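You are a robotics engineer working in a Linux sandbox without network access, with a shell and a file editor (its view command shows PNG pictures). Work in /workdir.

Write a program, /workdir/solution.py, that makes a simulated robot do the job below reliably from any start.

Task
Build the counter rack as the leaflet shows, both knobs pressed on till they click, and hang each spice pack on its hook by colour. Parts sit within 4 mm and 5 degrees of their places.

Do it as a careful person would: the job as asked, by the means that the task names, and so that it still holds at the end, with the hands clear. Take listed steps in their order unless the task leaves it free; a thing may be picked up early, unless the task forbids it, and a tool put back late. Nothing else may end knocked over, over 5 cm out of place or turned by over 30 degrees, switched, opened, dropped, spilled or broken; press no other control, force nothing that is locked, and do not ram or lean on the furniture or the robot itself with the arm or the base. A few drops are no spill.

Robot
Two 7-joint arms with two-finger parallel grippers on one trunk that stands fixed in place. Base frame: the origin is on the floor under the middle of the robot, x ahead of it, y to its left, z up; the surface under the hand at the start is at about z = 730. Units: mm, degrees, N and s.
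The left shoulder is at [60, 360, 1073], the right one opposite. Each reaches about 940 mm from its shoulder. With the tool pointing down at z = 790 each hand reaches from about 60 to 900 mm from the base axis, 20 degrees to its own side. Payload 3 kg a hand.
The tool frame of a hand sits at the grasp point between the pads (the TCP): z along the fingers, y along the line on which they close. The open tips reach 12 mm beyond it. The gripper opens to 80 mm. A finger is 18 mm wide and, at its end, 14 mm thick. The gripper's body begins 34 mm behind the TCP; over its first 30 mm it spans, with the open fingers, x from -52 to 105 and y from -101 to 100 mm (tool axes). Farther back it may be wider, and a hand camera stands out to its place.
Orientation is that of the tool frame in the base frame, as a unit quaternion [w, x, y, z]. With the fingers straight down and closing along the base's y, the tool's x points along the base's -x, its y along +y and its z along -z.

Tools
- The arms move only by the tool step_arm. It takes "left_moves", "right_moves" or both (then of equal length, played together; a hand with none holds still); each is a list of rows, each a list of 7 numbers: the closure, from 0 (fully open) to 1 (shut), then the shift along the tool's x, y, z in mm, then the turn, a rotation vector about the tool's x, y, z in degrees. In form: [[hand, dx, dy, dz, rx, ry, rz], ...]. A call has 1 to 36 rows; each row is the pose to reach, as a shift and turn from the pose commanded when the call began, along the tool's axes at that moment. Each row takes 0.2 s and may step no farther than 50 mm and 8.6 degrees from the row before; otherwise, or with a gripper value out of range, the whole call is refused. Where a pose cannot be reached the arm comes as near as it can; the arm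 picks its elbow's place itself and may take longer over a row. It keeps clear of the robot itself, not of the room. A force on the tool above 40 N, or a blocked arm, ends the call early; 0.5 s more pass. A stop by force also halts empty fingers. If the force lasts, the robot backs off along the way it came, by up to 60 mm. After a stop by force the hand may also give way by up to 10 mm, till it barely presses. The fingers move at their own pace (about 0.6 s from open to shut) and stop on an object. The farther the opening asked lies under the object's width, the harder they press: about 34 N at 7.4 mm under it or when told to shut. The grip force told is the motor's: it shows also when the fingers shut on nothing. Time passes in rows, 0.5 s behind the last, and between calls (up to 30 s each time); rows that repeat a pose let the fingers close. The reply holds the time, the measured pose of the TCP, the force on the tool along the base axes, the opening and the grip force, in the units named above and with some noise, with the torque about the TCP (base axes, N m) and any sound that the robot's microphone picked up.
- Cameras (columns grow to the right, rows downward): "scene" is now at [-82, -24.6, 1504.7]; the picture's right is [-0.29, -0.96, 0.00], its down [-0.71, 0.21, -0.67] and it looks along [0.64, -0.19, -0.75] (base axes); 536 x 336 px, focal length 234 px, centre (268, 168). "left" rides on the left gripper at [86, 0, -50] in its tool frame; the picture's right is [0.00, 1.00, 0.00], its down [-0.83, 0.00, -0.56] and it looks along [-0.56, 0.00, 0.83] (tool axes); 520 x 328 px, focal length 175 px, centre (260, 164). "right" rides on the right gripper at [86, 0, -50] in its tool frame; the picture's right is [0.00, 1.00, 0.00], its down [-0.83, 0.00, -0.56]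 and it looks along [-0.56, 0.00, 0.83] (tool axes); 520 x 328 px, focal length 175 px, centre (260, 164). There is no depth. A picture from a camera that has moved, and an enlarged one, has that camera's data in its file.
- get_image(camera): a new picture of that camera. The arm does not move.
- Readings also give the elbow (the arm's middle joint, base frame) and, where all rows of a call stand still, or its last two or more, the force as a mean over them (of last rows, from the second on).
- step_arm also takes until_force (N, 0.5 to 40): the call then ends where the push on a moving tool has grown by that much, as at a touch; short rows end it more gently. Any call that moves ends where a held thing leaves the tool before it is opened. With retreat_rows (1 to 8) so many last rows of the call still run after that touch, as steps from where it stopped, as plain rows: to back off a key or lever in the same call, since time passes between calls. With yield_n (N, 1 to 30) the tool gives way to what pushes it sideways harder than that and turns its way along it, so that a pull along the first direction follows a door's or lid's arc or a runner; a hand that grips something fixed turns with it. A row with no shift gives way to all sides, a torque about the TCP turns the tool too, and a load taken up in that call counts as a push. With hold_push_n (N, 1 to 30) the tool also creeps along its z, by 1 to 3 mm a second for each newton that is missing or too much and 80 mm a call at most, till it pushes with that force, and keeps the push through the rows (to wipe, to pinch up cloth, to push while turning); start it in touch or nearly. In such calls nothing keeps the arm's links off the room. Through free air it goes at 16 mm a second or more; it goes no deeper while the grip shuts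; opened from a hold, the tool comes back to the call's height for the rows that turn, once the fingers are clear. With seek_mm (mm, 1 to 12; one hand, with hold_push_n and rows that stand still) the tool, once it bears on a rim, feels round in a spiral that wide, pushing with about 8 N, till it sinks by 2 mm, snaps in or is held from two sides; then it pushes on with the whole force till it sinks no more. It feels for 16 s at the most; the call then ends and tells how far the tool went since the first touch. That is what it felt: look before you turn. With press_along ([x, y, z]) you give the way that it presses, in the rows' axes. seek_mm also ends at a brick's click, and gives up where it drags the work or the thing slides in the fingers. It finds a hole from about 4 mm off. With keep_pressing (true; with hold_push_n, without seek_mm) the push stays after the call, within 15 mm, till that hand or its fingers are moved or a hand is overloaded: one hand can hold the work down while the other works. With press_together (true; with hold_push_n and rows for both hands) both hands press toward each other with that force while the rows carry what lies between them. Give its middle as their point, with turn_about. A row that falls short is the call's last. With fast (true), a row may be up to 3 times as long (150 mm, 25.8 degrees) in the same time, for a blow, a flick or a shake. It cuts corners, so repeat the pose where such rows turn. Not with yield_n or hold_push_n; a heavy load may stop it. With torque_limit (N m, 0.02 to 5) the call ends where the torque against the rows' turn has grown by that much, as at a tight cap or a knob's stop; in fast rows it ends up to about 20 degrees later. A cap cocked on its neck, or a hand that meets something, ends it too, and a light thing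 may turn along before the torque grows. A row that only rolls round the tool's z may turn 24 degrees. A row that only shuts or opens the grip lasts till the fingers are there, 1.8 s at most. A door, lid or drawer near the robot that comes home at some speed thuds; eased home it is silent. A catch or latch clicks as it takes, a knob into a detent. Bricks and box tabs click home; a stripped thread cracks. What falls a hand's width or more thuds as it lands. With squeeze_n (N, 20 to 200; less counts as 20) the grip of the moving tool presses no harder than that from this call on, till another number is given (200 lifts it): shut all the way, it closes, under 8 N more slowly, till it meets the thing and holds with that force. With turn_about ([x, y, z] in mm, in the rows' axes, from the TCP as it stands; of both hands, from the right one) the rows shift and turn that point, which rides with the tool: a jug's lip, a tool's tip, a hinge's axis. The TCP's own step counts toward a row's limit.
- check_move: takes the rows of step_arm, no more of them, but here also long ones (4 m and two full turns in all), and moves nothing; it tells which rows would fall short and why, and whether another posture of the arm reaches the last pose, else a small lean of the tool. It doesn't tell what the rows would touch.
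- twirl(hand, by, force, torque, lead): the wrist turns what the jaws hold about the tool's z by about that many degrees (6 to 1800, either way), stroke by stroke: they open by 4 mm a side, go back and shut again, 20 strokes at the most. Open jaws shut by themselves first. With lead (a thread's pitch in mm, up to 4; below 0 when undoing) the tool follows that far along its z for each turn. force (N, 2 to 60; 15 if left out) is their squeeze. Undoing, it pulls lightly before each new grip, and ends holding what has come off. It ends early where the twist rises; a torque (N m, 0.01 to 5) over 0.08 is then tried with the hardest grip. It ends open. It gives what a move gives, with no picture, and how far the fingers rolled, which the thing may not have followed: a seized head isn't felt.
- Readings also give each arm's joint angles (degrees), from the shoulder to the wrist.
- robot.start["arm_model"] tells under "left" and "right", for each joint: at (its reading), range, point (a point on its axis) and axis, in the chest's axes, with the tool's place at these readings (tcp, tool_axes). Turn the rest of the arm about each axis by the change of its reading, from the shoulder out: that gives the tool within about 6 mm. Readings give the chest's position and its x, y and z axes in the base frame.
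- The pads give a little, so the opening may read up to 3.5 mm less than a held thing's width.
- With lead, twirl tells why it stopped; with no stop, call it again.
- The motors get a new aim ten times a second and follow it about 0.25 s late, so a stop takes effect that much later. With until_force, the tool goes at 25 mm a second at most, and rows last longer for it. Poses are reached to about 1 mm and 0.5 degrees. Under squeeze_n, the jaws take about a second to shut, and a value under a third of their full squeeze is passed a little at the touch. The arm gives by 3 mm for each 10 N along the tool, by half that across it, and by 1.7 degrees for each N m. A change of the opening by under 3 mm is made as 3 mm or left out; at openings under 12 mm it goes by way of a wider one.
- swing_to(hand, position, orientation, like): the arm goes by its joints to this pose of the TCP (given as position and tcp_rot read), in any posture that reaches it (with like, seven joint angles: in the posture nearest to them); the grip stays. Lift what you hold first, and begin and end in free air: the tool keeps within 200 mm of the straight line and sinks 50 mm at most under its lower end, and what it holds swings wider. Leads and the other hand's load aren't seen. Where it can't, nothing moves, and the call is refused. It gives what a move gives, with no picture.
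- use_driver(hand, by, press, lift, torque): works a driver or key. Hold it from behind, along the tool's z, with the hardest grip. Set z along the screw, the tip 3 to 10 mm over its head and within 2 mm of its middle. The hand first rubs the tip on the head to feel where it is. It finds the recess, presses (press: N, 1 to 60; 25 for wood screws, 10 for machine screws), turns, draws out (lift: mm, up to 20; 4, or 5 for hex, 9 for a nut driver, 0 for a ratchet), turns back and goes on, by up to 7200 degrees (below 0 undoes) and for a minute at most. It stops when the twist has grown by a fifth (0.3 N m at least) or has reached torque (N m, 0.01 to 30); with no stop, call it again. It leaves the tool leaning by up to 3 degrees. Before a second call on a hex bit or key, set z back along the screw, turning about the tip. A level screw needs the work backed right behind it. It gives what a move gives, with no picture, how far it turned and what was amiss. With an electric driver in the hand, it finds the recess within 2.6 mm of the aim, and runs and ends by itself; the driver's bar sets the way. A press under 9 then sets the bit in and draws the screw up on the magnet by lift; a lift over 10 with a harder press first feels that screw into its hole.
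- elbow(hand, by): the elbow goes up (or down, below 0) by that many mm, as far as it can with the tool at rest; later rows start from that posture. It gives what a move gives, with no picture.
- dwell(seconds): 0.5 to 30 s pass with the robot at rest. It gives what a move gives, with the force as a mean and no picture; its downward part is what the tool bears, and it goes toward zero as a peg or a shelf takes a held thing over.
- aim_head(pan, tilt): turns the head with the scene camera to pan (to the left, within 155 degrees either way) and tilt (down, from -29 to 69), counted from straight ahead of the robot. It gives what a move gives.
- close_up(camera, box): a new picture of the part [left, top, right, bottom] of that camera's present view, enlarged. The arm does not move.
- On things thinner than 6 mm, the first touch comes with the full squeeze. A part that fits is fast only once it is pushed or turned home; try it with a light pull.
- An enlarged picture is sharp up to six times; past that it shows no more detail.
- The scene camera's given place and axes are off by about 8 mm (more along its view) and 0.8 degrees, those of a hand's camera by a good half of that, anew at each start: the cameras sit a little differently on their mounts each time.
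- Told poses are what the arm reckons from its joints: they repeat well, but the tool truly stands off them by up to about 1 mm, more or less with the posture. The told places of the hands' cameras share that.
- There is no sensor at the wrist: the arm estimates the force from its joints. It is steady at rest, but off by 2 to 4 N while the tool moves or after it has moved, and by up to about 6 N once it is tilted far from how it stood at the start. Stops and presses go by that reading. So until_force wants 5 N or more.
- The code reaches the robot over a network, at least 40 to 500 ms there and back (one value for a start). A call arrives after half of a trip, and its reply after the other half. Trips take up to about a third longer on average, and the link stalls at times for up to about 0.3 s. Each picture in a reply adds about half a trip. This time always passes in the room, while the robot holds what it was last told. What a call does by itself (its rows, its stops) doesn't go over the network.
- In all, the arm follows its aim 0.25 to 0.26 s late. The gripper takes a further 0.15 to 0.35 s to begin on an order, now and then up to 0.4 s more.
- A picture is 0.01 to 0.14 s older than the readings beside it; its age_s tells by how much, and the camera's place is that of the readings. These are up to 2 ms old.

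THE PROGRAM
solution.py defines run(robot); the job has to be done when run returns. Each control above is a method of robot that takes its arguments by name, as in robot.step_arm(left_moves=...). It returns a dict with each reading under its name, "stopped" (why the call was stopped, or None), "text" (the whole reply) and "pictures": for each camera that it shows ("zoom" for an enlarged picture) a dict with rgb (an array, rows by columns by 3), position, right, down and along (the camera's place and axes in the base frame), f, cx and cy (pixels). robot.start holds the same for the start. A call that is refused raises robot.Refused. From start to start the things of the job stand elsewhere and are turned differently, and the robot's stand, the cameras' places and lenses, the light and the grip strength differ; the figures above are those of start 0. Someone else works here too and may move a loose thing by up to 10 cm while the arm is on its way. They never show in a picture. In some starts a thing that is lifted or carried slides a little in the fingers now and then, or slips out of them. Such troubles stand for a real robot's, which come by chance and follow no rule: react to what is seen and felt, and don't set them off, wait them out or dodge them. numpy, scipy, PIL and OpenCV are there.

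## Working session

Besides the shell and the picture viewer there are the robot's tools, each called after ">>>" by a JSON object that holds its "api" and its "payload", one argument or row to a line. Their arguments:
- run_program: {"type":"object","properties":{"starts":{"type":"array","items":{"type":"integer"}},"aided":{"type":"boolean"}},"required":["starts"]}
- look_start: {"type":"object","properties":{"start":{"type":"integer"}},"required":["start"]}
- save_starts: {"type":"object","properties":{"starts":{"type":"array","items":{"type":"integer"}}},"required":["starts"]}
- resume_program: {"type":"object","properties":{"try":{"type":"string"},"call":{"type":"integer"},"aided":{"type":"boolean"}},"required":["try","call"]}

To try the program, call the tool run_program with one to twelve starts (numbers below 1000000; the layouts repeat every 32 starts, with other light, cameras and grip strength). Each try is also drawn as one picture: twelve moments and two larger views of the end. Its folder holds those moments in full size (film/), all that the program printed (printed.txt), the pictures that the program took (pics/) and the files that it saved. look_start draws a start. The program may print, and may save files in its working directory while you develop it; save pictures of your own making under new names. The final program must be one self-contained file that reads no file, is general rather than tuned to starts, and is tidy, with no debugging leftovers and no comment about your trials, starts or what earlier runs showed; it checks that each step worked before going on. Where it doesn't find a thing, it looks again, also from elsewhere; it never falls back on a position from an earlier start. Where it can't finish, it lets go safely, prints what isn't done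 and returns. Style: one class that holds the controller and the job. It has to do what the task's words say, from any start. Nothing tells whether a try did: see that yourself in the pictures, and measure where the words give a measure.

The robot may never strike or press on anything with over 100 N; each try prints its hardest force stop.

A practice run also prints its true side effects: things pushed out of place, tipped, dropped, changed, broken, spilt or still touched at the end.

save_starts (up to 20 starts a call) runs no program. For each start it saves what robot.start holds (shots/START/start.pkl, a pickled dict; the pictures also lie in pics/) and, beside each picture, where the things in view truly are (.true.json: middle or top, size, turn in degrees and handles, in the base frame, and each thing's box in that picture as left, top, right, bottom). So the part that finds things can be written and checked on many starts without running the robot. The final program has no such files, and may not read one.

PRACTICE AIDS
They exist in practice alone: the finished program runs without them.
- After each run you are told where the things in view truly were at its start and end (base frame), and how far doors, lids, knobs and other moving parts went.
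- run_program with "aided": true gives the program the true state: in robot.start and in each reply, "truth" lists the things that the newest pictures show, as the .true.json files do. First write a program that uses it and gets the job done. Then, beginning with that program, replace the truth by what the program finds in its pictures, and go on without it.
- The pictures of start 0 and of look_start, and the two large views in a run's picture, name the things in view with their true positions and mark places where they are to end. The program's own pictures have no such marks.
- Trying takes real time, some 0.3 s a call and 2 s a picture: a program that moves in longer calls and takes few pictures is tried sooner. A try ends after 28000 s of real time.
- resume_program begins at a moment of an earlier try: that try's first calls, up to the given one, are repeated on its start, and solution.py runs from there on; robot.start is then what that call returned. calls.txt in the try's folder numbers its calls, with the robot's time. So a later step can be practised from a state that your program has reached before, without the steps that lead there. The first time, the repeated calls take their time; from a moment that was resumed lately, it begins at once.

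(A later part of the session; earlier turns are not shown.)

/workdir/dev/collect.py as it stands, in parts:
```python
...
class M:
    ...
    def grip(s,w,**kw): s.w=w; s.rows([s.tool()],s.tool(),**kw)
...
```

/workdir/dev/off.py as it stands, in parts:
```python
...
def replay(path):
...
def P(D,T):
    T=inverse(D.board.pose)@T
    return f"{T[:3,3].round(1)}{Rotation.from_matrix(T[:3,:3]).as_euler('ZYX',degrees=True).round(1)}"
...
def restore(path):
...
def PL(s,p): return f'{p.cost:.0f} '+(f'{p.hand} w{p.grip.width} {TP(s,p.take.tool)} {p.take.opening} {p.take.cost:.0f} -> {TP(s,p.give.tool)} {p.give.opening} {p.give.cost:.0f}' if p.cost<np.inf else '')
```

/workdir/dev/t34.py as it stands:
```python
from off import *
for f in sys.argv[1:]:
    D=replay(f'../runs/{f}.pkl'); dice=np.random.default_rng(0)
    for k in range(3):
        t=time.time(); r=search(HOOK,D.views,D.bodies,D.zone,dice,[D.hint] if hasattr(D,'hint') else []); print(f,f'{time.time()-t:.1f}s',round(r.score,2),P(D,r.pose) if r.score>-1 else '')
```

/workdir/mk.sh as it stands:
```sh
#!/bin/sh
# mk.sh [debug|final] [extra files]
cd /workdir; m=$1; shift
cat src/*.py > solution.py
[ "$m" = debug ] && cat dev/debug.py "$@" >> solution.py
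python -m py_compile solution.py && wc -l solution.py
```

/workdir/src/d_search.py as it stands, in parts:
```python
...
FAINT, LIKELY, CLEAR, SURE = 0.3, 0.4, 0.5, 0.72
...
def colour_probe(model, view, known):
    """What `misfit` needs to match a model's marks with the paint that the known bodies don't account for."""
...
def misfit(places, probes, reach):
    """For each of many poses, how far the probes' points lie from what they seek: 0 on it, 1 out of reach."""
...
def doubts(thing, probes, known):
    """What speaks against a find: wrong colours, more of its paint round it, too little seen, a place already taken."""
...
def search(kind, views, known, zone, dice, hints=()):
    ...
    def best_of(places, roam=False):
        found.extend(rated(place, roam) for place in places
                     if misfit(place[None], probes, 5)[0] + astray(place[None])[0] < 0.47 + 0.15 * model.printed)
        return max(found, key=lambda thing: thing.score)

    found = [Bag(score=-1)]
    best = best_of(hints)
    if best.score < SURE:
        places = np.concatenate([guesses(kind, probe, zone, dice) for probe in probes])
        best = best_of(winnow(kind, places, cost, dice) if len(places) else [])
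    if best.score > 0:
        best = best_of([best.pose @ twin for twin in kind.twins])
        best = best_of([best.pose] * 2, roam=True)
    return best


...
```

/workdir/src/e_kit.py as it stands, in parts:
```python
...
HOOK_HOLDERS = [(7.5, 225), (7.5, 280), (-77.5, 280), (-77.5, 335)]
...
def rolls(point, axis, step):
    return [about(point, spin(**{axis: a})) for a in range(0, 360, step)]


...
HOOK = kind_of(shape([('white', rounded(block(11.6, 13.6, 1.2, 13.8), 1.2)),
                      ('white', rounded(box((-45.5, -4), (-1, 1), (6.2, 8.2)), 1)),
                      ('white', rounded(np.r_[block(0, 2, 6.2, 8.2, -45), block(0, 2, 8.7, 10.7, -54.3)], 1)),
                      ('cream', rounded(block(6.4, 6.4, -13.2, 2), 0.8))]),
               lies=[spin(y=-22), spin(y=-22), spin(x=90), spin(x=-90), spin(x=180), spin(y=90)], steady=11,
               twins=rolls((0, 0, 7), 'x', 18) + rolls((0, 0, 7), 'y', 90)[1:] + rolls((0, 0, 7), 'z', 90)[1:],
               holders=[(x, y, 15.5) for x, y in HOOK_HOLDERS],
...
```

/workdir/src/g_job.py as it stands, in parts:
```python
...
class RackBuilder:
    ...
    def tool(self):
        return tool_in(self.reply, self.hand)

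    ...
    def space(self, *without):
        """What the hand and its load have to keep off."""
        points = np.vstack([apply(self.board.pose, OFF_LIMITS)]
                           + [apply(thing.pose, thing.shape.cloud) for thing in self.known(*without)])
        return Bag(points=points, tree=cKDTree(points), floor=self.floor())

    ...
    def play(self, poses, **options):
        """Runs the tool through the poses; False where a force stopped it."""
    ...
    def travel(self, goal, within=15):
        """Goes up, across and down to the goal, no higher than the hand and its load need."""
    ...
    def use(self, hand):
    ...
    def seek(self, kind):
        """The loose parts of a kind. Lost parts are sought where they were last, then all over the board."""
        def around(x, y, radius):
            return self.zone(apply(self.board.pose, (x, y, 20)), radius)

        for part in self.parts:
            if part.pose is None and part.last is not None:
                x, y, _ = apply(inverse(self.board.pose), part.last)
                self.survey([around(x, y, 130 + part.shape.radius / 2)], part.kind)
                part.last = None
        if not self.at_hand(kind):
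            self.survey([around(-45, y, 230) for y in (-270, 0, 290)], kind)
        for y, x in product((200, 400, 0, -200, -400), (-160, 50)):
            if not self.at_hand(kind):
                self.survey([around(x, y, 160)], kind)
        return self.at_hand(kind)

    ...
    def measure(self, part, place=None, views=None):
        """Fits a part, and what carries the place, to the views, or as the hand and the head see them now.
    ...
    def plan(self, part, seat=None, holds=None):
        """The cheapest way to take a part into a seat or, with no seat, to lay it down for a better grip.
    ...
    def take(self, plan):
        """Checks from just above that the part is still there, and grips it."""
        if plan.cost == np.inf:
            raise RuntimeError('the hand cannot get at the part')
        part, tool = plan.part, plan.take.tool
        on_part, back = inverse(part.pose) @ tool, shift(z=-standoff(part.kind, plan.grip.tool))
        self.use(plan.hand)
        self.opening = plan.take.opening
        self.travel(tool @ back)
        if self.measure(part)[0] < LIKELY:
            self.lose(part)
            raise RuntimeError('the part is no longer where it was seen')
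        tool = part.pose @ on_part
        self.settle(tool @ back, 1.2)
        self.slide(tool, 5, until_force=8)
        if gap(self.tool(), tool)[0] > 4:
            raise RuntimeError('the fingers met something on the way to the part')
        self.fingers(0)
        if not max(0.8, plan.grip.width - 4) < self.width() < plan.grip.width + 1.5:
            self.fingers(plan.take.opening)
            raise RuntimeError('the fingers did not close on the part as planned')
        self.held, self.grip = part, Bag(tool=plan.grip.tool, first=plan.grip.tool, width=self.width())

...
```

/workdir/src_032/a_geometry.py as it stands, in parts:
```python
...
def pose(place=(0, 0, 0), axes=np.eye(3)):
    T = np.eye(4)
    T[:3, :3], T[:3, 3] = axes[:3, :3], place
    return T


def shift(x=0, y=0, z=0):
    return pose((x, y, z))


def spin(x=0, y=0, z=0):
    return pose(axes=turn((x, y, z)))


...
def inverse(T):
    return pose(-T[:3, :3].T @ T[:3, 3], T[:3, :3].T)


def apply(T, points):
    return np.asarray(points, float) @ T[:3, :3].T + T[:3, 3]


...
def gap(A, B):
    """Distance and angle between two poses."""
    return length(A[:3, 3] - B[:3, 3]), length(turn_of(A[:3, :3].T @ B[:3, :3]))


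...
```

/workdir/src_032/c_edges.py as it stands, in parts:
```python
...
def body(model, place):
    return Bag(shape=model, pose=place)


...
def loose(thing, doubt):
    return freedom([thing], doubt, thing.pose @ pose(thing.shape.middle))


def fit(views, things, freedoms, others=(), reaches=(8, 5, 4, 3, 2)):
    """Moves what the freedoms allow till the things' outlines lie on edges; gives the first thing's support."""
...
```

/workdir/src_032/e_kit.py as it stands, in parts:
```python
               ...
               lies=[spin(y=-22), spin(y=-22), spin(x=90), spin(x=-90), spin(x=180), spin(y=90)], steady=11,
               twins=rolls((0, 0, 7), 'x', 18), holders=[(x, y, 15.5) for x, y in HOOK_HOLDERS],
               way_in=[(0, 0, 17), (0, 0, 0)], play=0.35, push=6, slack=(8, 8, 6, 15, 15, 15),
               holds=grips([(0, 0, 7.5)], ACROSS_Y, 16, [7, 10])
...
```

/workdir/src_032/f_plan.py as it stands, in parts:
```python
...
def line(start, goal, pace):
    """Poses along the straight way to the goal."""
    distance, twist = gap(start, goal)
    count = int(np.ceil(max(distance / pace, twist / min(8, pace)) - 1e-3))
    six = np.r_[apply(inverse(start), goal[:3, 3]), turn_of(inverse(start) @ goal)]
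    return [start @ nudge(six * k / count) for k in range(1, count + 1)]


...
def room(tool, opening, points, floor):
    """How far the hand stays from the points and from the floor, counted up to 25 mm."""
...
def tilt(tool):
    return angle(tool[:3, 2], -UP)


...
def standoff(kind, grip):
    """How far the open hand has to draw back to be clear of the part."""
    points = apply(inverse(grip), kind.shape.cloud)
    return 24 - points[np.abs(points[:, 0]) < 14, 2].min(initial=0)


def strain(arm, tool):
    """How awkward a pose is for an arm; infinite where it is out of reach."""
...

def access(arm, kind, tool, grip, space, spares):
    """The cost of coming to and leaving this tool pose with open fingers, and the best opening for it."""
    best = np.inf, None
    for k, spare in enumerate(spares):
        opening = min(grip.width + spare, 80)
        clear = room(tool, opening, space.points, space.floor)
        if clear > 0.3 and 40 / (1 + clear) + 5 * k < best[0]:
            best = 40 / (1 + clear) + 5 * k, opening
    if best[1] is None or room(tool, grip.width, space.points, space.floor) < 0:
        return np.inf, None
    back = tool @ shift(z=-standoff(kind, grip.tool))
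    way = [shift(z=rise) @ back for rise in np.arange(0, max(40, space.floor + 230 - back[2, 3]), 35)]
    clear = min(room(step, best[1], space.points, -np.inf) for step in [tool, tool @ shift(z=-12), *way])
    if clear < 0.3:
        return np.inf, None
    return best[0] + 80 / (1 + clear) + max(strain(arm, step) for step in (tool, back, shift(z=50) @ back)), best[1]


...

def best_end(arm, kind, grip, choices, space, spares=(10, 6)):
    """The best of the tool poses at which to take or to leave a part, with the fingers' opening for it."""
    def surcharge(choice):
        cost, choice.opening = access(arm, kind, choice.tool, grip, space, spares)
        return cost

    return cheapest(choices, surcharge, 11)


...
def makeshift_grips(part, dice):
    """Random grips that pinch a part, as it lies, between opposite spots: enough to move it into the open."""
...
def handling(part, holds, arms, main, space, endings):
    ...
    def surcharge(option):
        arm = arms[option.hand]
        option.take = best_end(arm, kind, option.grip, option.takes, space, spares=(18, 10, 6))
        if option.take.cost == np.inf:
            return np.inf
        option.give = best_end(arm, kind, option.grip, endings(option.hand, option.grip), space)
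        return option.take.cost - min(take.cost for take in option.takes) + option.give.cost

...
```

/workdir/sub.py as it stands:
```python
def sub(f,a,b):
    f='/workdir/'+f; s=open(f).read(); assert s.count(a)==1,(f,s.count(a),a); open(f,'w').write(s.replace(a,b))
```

View /tmp/a.png

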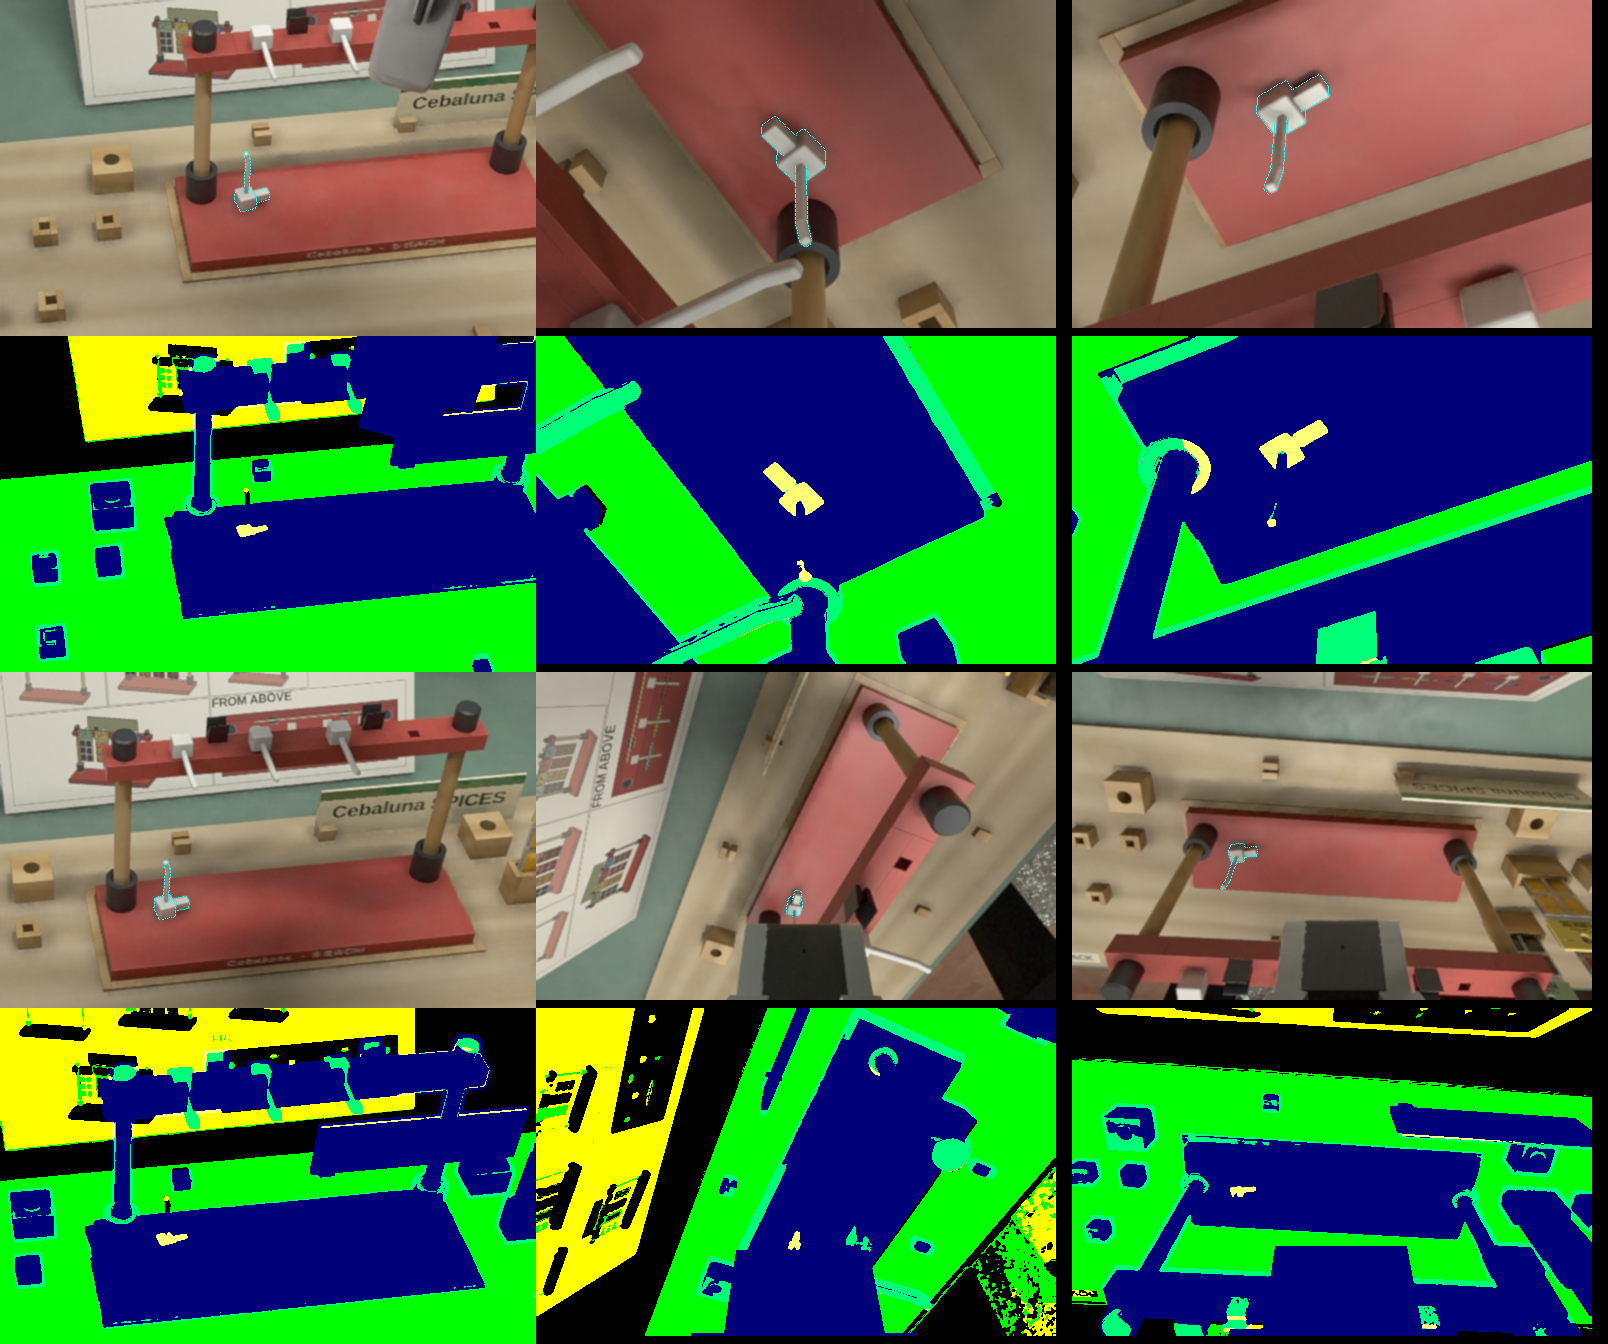

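```bash
cd /workdir && python - <<'EOF'
from sub import sub
sub('src/e_kit.py', "rolls((0, 0, 7), 'z', 90)[1:]", "rolls((0, 0, 7), 'z', 24)[1:]")
EOF
cd dev && export PYTHONWARNINGS=ignore; python t34.py 032_start23/d054 032_start23/d056 032_start23/d059 032_start23/d063 032_start23/d079; cat > t36.py <<'EOF'
from off import *
for f,h in (('032_start23/state_317',shift(10,96.5,23)@spin(z=101.5)@spin(y=90)),('032_start27/state_343',pose((145,283,3),Rotation.from_euler('ZYX',[-120.6,-7.8,-104],degrees=True).as_matrix()))):
    s=restore(f'../runs/{f}.pkl'); part=[p for p in s.parts if p.pose is None][0]; part.pose=s.board.pose@h
    print(PL(s,s.plan(part))); print(PL(s,s.plan(part,holds=makeshift_grips(part,s.dice))))
EOF
python t36.py
```

```text
032_start23/d054 3.0s 0.25 [ 9.2 96.7 25.8][-139.5  -39.4   59.9]
032_start23/d054 2.7s 0.24 [ 9.3 96.4 25.8][-138.8  -38.6   59.4]
032_start23/d054 2.4s 0.3 [ 9.4 97.5 23.6][-139.8  -37.3   60. ]
032_start23/d056 3.0s 0.51 [11.  97.4 25. ][ -20.2   50.5 -112.6]
032_start23/d056 3.0s 0.25 [ 10.3 102.3  32.1][106.9 -33.8 -23.4]
032_start23/d056 2.8s 0.24 [16.8 99.8 25.4][-40.8  34.3  50.7]
032_start23/d059 2.1s 0.2 [11.8 98.9 25. ][  94.7   46.2 -141.4]
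032_start23/d059 2.0s 0.26 [12.  95.2 33.7][ -19.9   43.5 -120.1]
032_start23/d059 2.5s 0.28 [ 7.3 97.3 26.5][ 30.8  46.4 -67.3]
032_start23/d063 2.8s 0.24 [ 14.4 100.8  35.4][ -13.1   50.  -160.9]
032_start23/d063 2.5s 0.2 [  9.3 105.5  29.6][101.1 -24.4 -11.7]
032_start23/d063 1.5s 0.35 [10.1 96.4 23.7][ 12.3  -1.3 -89.2]
032_start23/d079 1.6s 0.35 [11.5 96.8 24.6][ -12.8   45.2 -118.7]
032_start23/d079 1.4s 0.37 [ 9.9 96.5 23.4][ 11.2  -1.3 -91. ]
032_start23/d079 1.4s 0.23 [11.7 98.  22.7][-149.     1.    70.4]
inf 
inf 
283 right w14 [148.2 283.2  16.1] y-30 l[-15. -10.] 32 23 -> [-182.5  377.9   21.3] y-135 l[-23.  23.] 24 219
227 right w15.101961403776674 [143.8 285.9  15.7] y-43 l[-1. -3.] 33.10196140377667 19 -> [-183.8  378.    20. ] y-136 l[-18.   4.] 25.101961403776674 206
```

```bash
cd /workdir && cat dev/t24.py && python - <<'EOF'
from sub import sub
sub('src/f_plan.py', '''def access(arm, kind, tool, grip, space, spares):
    """The cost of coming to and leaving this tool pose with open fingers, and the best opening for it."""
''', '''def access(arm, kind, tool, grip, space, spares=(10, 6), outs=(0,)):
    """The cost of coming to and leaving this tool pose, the best opening for it, and the pose to come down to.

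    To reach in under something, the hand may come down farther out on the side that it leans to.
    """
''')
sub('src/f_plan.py', '''        return np.inf, None
    back = tool @ shift(z=-standoff(kind, grip.tool))
    way = [shift(z=rise) @ back for rise in np.arange(0, max(40, space.floor + 230 - back[2, 3]), 35)]
    clear = min(room(step, best[1], space.points, -np.inf) for step in [tool, tool @ shift(z=-12), *way])
    if clear < 0.3:
        return np.inf, None
    return best[0] + 80 / (1 + clear) + max(strain(arm, step) for step in (tool, back, shift(z=50) @ back)), best[1]
''', '''        return np.inf, None, None
    back = tool @ shift(z=-standoff(kind, grip.tool))
    for out in outs if tilt(tool) > 30 else outs[:1]:
        entry = pose(-out * tool[:3, 2] * [1, 1, 0]) @ back
        way = [tool, tool @ shift(z=-12), *line(entry, back, 30)]
        way += [shift(z=rise) @ entry for rise in np.arange(0, max(40, space.floor + 230 - back[2, 3]), 35)]
        clear = min(room(step, best[1], space.points, -np.inf) for step in way)
        if clear > 0.3:
            effort = max(strain(arm, step) for step in (tool, entry, shift(z=50) @ entry))
            return best[0] + out + 80 / (1 + clear) + effort, best[1], entry
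    return np.inf, None, None
''')
sub('src/f_plan.py', '''def best_end(arm, kind, grip, choices, space, spares=(10, 6)):''', '''def best_end(arm, kind, grip, choices, space, **leeway):''')
sub('src/f_plan.py', '''        cost, choice.opening = access(arm, kind, choice.tool, grip, space, spares)''', '''        cost, choice.opening, choice.entry = access(arm, kind, choice.tool, grip, space, **leeway)''')
sub('src/f_plan.py', '''option.takes, space, spares=(18, 10, 6))''', '''option.takes, space, spares=(18, 10, 6), outs=(0, 100))''')
EOF
cd dev && export PYTHONWARNINGS=ignore; python t36.py; cat > t35.py <<'EOF'
from off import *
D=replay(f'../runs/032_start23/d063.pkl'); kind=HOOK
probes=[colour_probe(kind.shape,v,D.bodies) for v in D.views]
b=D.board.pose@pose([10.1,96.4,23.7],Rotation.from_euler('ZYX',[12.3,-1.3,-89.2],degrees=True).as_matrix())
for tw in HOOK.twins[22:]:
    t=body(kind.shape,b@tw); a=P(D,t.pose); c=misfit(t.pose[None],probes,5); q=fit(D.views,[t],[loose(t,(3,6))],D.bodies,reaches=(6,4,3,2))
    print(a,c,round(q,2),P(D,t.pose),round(doubts(t,probes,D.bodies),2))
EOF
python t35.py
```

```text
from off import *
# usage: t24.py state kindname count x0 x1 y0 y1
s=restore(f'../runs/{sys.argv[1]}.pkl'); kind=KINDS[sys.argv[2]]; N=int(sys.argv[3]); x0,x1,y0,y1=map(float,sys.argv[4:8])
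p=s.at_hand(kind)[0]; place=[q for q in s.open_places() if q.kind is kind][0]; rng=np.random.default_rng(5)
LIES=dict(hook=[spin(y=-22),spin(y=-22),spin(x=90),spin(x=-90),spin(y=-3)@spin(x=180)],knob=[np.eye(4),spin(y=90),spin(y=180)],post=[spin(y=90)],rail=[spin(y=a) for a in (0,90,-90,180)]).get(sys.argv[2],[spin(y=90)])
res=Counter()
while sum(res.values())<N:
    k=rng.integers(len(LIES)); T=s.board.pose@shift(rng.uniform(x0,x1),rng.uniform(y0,y1))@spin(z=rng.uniform(0,360))@LIES[k]@pose(-kind.shape.middle)
    T=shift(z=s.floor()-lowest(kind.shape,T))@T; c=apply(T,kind.shape.cloud)
    if any(((c@h.planes[:,:3].T+h.planes[:,3]).max(1)<0.3).any() for h in hulls_of(s.known(p))): continue
    p.pose=T; t=time.time(); a=s.plan(p,s.seat(place)); r='seat'
    if a.cost>DETOUR:
        b=s.plan(p); r='seat' if b.cost+DETOUR/2>=a.cost else 'lay'
        if min(a.cost,b.cost)==np.inf: r='make' if s.plan(p,holds=makeshift_grips(p,s.dice)).cost<np.inf else 'NONE'
    res[r]+=1
    if r in('make','NONE'): print(r,k,P(s,T),round(time.time()-t),flush=True)
print(res)
594 left w4 [  4.4 102.5  49.2] y11 l[  9. -44.] 22 234 -> [-179.9  243.5   29.2] y135 l[-6. -6.] 14 214
inf 
283 right w14 [148.2 283.2  16.1] y-30 l[-15. -10.] 32 23 -> [-182.5  377.9   21.3] y-135 l[-23.  23.] 24 219
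227 right w15.101961403776674 [143.8 285.9  15.7] y-43 l[-1. -3.] 33.10196140377667 19 -> [-183.8  378.    20. ] y-136 l[-18.   4.] 25.101961403776674 206
[10.1 96.4 23.7][ 12.7  22.7 -89.1] [0.29] 0.39 [ 9.2 96.6 24.8][ 12.3  19.4 -88.1] 0.16
[10.1 96.4 23.7][ 13.2  46.7 -88.8] [0.26] 0.42 [ 8.6 98.7 28. ][ 11.3  42.2 -88.3] 0.15
[10.1 96.4 23.7][ 14.6  70.7 -87.6] [0.27] 0.52 [10.2 96.8 23.8][  9.   71.4 -91. ] 0.13
[10.1 96.4 23.7][-177.3   85.2   80.3] [0.26] 0.81 [10.1 96.8 24. ][148.9  88.8  48.2] 0.1
[10.1 96.4 23.7][-169.1   61.3   88.3] [0.28] 0.5 [ 9.7 96.8 24.2][-172.    67.5   88.5] 0.16
[10.1 96.4 23.7][-168.3   37.3   89. ] [0.29] 0.39 [10.4 97.  24.3][-176.1   33.2   85.2] 0.15
[10.1 96.4 23.7][-167.9   13.3   89.2] [0.28] 0.38 [10.1 97.1 24. ][-168.6   15.    90.4] 0.15
[10.1 96.4 23.7][-167.5  -10.7   89.2] [0.27] 0.42 [10.  96.6 23.7][-166.9  -11.2   87.6] 0.12
[10.1 96.4 23.7][-167.1  -34.7   89. ] [0.25] 0.61 [ 8.6 96.2 24.1][-166.6  -28.1   87.5] 0.22
[10.1 96.4 23.7][-166.4  -58.7   88.5] [0.26] 0.67 [10.5 96.7 24.1][-169.3  -64.1   89.1] 0.11
[10.1 96.4 23.7][-161.5  -82.7   83.7] [0.27] 0.72 [10.1 97.1 23.7][-164.9  -83.    85.6] 0.1
[10.1 96.4 23.7][  9.7 -73.3 -87.2] [0.28] 0.7 [ 9.7 97.  24.4][  7.  -77.9 -87.5] 0.13
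[10.1 96.4 23.7][ 11.4 -49.3 -88.8] [0.25] 0.58 [ 9.  97.  24.5][ 15.  -54.9 -94.2] 0.18
[10.1 96.4 23.7][ 11.9 -25.3 -89.1] [0.27] 0.54 [10.1 96.6 23.6][  8.8 -20.  -90.3] 0.38
```

```bash
cd /workdir && python - <<'EOF'
from sub import sub
sub('src/e_kit.py', """               twins=rolls((0, 0, 7), 'x', 18) + rolls((0, 0, 7), 'y', 90)[1:] + rolls((0, 0, 7), 'z', 24)[1:],
               holders=[(x, y, 15.5) for x, y in HOOK_HOLDERS],
""", """               twins=rolls((0, 0, 7), 'x', 18), holders=[(x, y, 15.5) for x, y in HOOK_HOLDERS],
""")
sub('src/d_search.py', """    if best.score > 0:
        best = best_of([best.pose @ twin""", """    if 0.1 < best.score < CLEAR:
        core = model.solids[0].corners.mean(0)
        best = best_of([pose(apply(best.pose, core)) @ spin(z=yaw) @ lie @ pose(-core)
                        for lie in kind.lies for yaw in np.arange(dice.uniform(0, 30), 360, 30)])
    if best.score > 0:
        best = best_of([best.pose @ twin""")
EOF
cd dev && export PYTHONWARNINGS=ignore; (python t34.py 032_start23/d054 032_start23/d056 032_start23/d059 032_start23/d063 032_start23/d079 > /tmp/o0 &  python t34.py 032_start23/d058 032_start23/d060 032_start23/d065 032_start23/d066 032_start23/d069 032_start23/d073 032_start23/d074 > /tmp/o1; wait); cat /tmp/o0 /tmp/o1
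```

```text
032_start23/d054 8.7s 0.74 [10.3 96.3 23.1][100.5  89.7   0.2]
032_start23/d054 8.9s 0.74 [10.3 96.3 23.1][102.   89.7   1.6]
032_start23/d054 9.0s 0.74 [10.3 96.4 23. ][102.   89.7   1.7]
032_start23/d056 7.8s 0.69 [10.3 97.3 23.7][122.   89.2  20.5]
032_start23/d056 5.6s 0.68 [10.6 96.8 23.4][122.   89.3  21.7]
032_start23/d056 5.4s 0.67 [ 9.9 97.6 25. ][119.8  89.   18.7]
032_start23/d059 5.6s 0.24 [ 7.1 92.1 17.5][90.8 -1.7 -1. ]
032_start23/d059 7.0s 0.28 [ 6.3 92.6 18.3][92.   5.6  7.2]
032_start23/d059 6.3s 0.28 [ 8.3 94.  33. ][  92.     6.2 -173.5]
032_start23/d063 6.4s 0.75 [10.  96.8 24. ][ 24.9  88.9 -73.6]
032_start23/d063 6.5s 0.36 [10.7 99.6 28.7][-81.6  76.1 -13.5]
032_start23/d063 6.5s 0.4 [11.  96.5 34.5][162.7  79.7  59.6]
032_start23/d079 6.4s 0.74 [ 9.7 96.7 23.4][ 59.8  89.4 -40. ]
032_start23/d079 6.5s 0.23 [15.5 92.  16.7][-86.8   5.3  44.9]
032_start23/d079 6.4s 0.73 [ 9.8 96.7 23.4][ 81.9  89.5 -18.6]
032_start23/d058 7.0s 0.3 [-199.2  327.3   10.8][-93.6  -1.3 149.3]
032_start23/d058 6.4s 0.29 [-199.4  331.5   11.8][-96.2  -6.9 147.6]
032_start23/d058 5.3s 0.25 [-202.   328.1    8.5][-99.2  -0.5 125.6]
032_start23/d060 4.4s 0.26 [-201.5  377.2    8. ][-94.3  -2.9 124.9]
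032_start23/d060 5.5s 0.27 [-208.1  375.6    1.3][-93.8  -4.8 -23.1]
032_start23/d060 4.0s 0.23 [-201.3  377.8    7.9][-100.7   -2.3  126.9]
032_start23/d065 1.3s -0.25 [ 117.7 -126.9   67.2][ 15.5 -63.8  80.2]
032_start23/d065 1.8s 0.14 [  60.4 -147.1   14.3][-84.8   3.5  87.2]
032_start23/d065 0.8s -0.25 [ 117.7 -126.9   67.2][ 15.5 -63.8  80.2]
032_start23/d066 5.8s 0.29 [ 120.  -112.4   64.2][ 10.  -55.2 108. ]
032_start23/d066 2.2s 0.29 [ 118.3 -123.8   67.8][ 13.9 -60.   91. ]
032_start23/d066 0.9s -0.04 [ 114.6 -116.1   64.8][ -48.6  -45.  -175.5]
032_start23/d069 6.4s 0.21 [-203.4  393.5   12. ][  85.2    3.3 -164.5]
032_start23/d069 1.7s 0.19 [-202.2  404.7   16.3][  91.5   -5.8 -164.5]
032_start23/d069 1.7s 0.22 [-203.4  398.4   11.8][  91.5   -5.4 -165.7]
032_start23/d073 7.0s 0.13 [-201.4  328.3   10.2][-96.8  -2.5 153.7]
032_start23/d073 6.5s 0.11 [-201.5  328.5    9.8][-97.   -1.9 153.8]
032_start23/d073 6.4s 0.11 [-201.5  328.5    9.8][-97.   -1.9 153.8]
032_start23/d074 2.6s 0.36 [-200.7  376.    13.7][  89.5   -1.5 -158.6]
032_start23/d074 2.0s 0.37 [-200.9  376.4    9.7][  85.1   -1.9 -150.8]
032_start23/d074 2.0s 0.33 [-206.6  375.9   -0. ][87.7  2.1 28.9]
```

```bash
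cd /workdir && python - <<'EOF'
from sub import sub
sub('src/g_job.py', '''        """Checks from just above that the part is still there, and grips it."""
        if plan.cost == np.inf:
            raise RuntimeError('the hand cannot get at the part')
        part, tool = plan.part, plan.take.tool
        on_part, back = inverse(part.pose) @ tool, shift(z=-standoff(part.kind, plan.grip.tool))
        self.use(plan.hand)
        self.opening = plan.take.opening
        self.travel(tool @ back)
        if self.measure(part)[0] < LIKELY:
''', '''        """Goes to the part and grips it. A hand that has to reach in under something comes out the same way."""
        if plan.cost == np.inf:
            raise RuntimeError('the hand cannot get at the part')
        back = shift(z=-standoff(plan.part.kind, plan.grip.tool))
        entry, near = plan.take.entry, plan.take.tool @ back
        self.use(plan.hand)
        self.opening = plan.take.opening
        self.travel(entry)
        self.play(line(entry, near, 8), until_force=8)
        try:
            self.grasp(plan, back)
        finally:
            if gap(entry, near)[0] > 1:
                self.play(line(self.tool(), near, 8) + line(near, entry, 8), until_force=12)

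    def grasp(self, plan, back):
        """Checks from close by that the part is still there, and closes the fingers on it."""
        part, on_part = plan.part, inverse(plan.part.pose) @ plan.take.tool
        if self.measure(part)[0] < LIKELY:
''')
sub('src/g_job.py', '''        for y, x in product((200, 400, 0, -200, -400), (-160, 50)):
''', '''        for y, x in [*product((200, 400, 0, -200, -400), (-160, 50)), (400, 240), (-400, 240)]:
''')
EOF
cd dev && export PYTHONWARNINGS=ignore; (timeout 550 python t24.py 032_start23/state_263 hook 16 -60 60 -180 180 > /tmp/o0 & timeout 550 python t24.py 032_start23/state_176 knob 16 -60 130 -180 180 > /tmp/o1; wait); cat /tmp/o0 /tmp/o1
```

```text
make 2 [ -84.  -174.9    8. ][176.4   0.   90. ] 9
NONE 0 [  32.3 -172.4   14.2][ 10. -22.   0.] 12
NONE 2 [  37.5 -184.     8.1][-17.  -0.  90.] 10
NONE 2 [  34.1 -186.3    8.1][-30.4  -0.   90. ] 9
make 0 [ -36.8 -179.7   14.2][ -9.1 -22.   -0. ] 8
NONE 3 [ -43.8 -192.6    8. ][-138.2    0.   -90. ] 10
NONE 3 [  29.8 -194.6    8.1][-118.   -0.  -90.] 11
NONE 2 [ -57.7 -185.     8. ][-100.3    0.    90. ] 10
Counter({'lay': 8, 'NONE': 6, 'make': 2})
NONE 2 [93.5  5.5 19. ][-77.1   0.  180. ] 21
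NONE 0 [100.4 -38.7   0.1][177.5   0.    0. ] 22
NONE 0 [ 72.7 -18.5   0. ][-72.4   0.    0. ] 19
NONE 2 [120.7 -36.2  19.1][157.1   0.  180. ] 22
NONE 1 [ 68.3 -22.4  10. ][79.9 90.   0. ] 13
NONE 0 [ 91.6 -43.    0.1][-103.2    0.     0. ] 25
NONE 1 [  95.9 -115.7   10. ][-103.4   90.     0. ] 10
NONE 2 [101.  -35.6  19.1][ 19.2   0.  180. ] 18
NONE 0 [109.   -7.    0.1][163.7   0.    0. ] 14
NONE 1 [61.7 70.7 10. ][ 2.1 90.   0. ] 8
NONE 2 [ 69.3 102.7  19. ][158.7   0.  180. ] 18
NONE 2 [77.8 12.6 19. ][-66.2   0.  180. ] 16
NONE 1 [113.8 -36.1  10. ][134.5  90.    0. ] 6
NONE 2 [  92.2 -173.1   19.1][-155.6    0.  -180. ] 18
Counter({'NONE': 14, 'seat': 1, 'lay': 1})
```

```bash
cd /workdir/dev && export PYTHONWARNINGS=ignore; sed 's/T=shift(z=s.floor()-lowest/T=shift(z=16.5+s.floor()-lowest/' t24.py > t24b.py; (timeout 550 python t24b.py 032_start23/state_263 hook 14 -45 45 -140 140 > /tmp/o0 & timeout 550 python t24b.py 032_start30/state_184 knob 14 -45 45 -140 140 > /tmp/o1; wait); cat /tmp/o0 /tmp/o1; cat x_drop.py
```

```text
NONE 3 [22.8 28.  24.5][102.9   0.  -90. ] 9
NONE 0 [  8.4 -29.1  30.7][177.5 -22.    0. ] 11
NONE 4 [  -6.7 -131.2   31.8][-160.   -3.  180.] 9
NONE 1 [ 51.2 -90.1  30.7][-37.6 -22.    0. ] 8
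NONE 4 [ 7.3  5.3 31.8][ 73.2  -3.  180. ] 6
NONE 2 [ 41.5 -31.6  24.5][53.7 -0.  90. ] 7
NONE 1 [ 24.7 -35.9  30.7][-72.4 -22.   -0. ] 8
make 3 [-40.4  83.4  24.5][-177.5    0.   -90. ] 6
Counter({'NONE': 7, 'lay': 6, 'make': 1})
NONE 2 [27.7  4.3 35.5][-77.1   0.  180. ] 24
NONE 0 [ 31.  -30.1  16.5][177.5   0.    0. ] 25
NONE 0 [ 33.3 -76.3  16.5][-37.6   0.    0. ] 18
NONE 1 [ 21.9 -59.   26.5][53.7 90.   0. ] 12
NONE 0 [ 17.9 -14.4  16.5][-72.4   0.    0. ] 24
NONE 2 [ 40.6 -28.2  35.5][157.1   0.  180. ] 27
Counter({'NONE': 6, 'lay': 5, 'seat': 3})
# practice only: lets chosen parts go in mid-carry, to exercise the recovery
MAXEV = 24
_S.drops = None
@wrapm('travel')
def _(old, s, goal):
    if _S.drops is None:
        _S.rng = np.random.default_rng(int(abs(s.arms['left'].tool[:3, 3]).sum() * 10))
        _S.drops = {_S.rng.choice(g) for g in DROPS}
    name = s.open_places()[0].name if s.open_places() else ''
    if s.held is not None and s.in_doubt and name in _S.drops:
        _S.drops.remove(name); play = s.play
        def cut(poses, **k):
            del s.play; play(poses[:_S.rng.integers(4, 14)]); part, s.held = s.held, None; s.fingers(min(80, s.width() + 12)); s.lose(part)
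            raise RuntimeError('FORCED drop')
        s.play = cut
    old(s, goal)
DROPS = [('left post', 'right post'), ('hook 1', 'hook 2', 'hook 3'), ('green pack', 'yellow pack'), ('red pack', 'blue pack')]
```

```bash
cd /workdir && ./mk.sh debug && python -c "import ast;ast.parse(open('solution.py').read())" && awk 'length>120' src/*.py
```

```text
2039 solution.py
```

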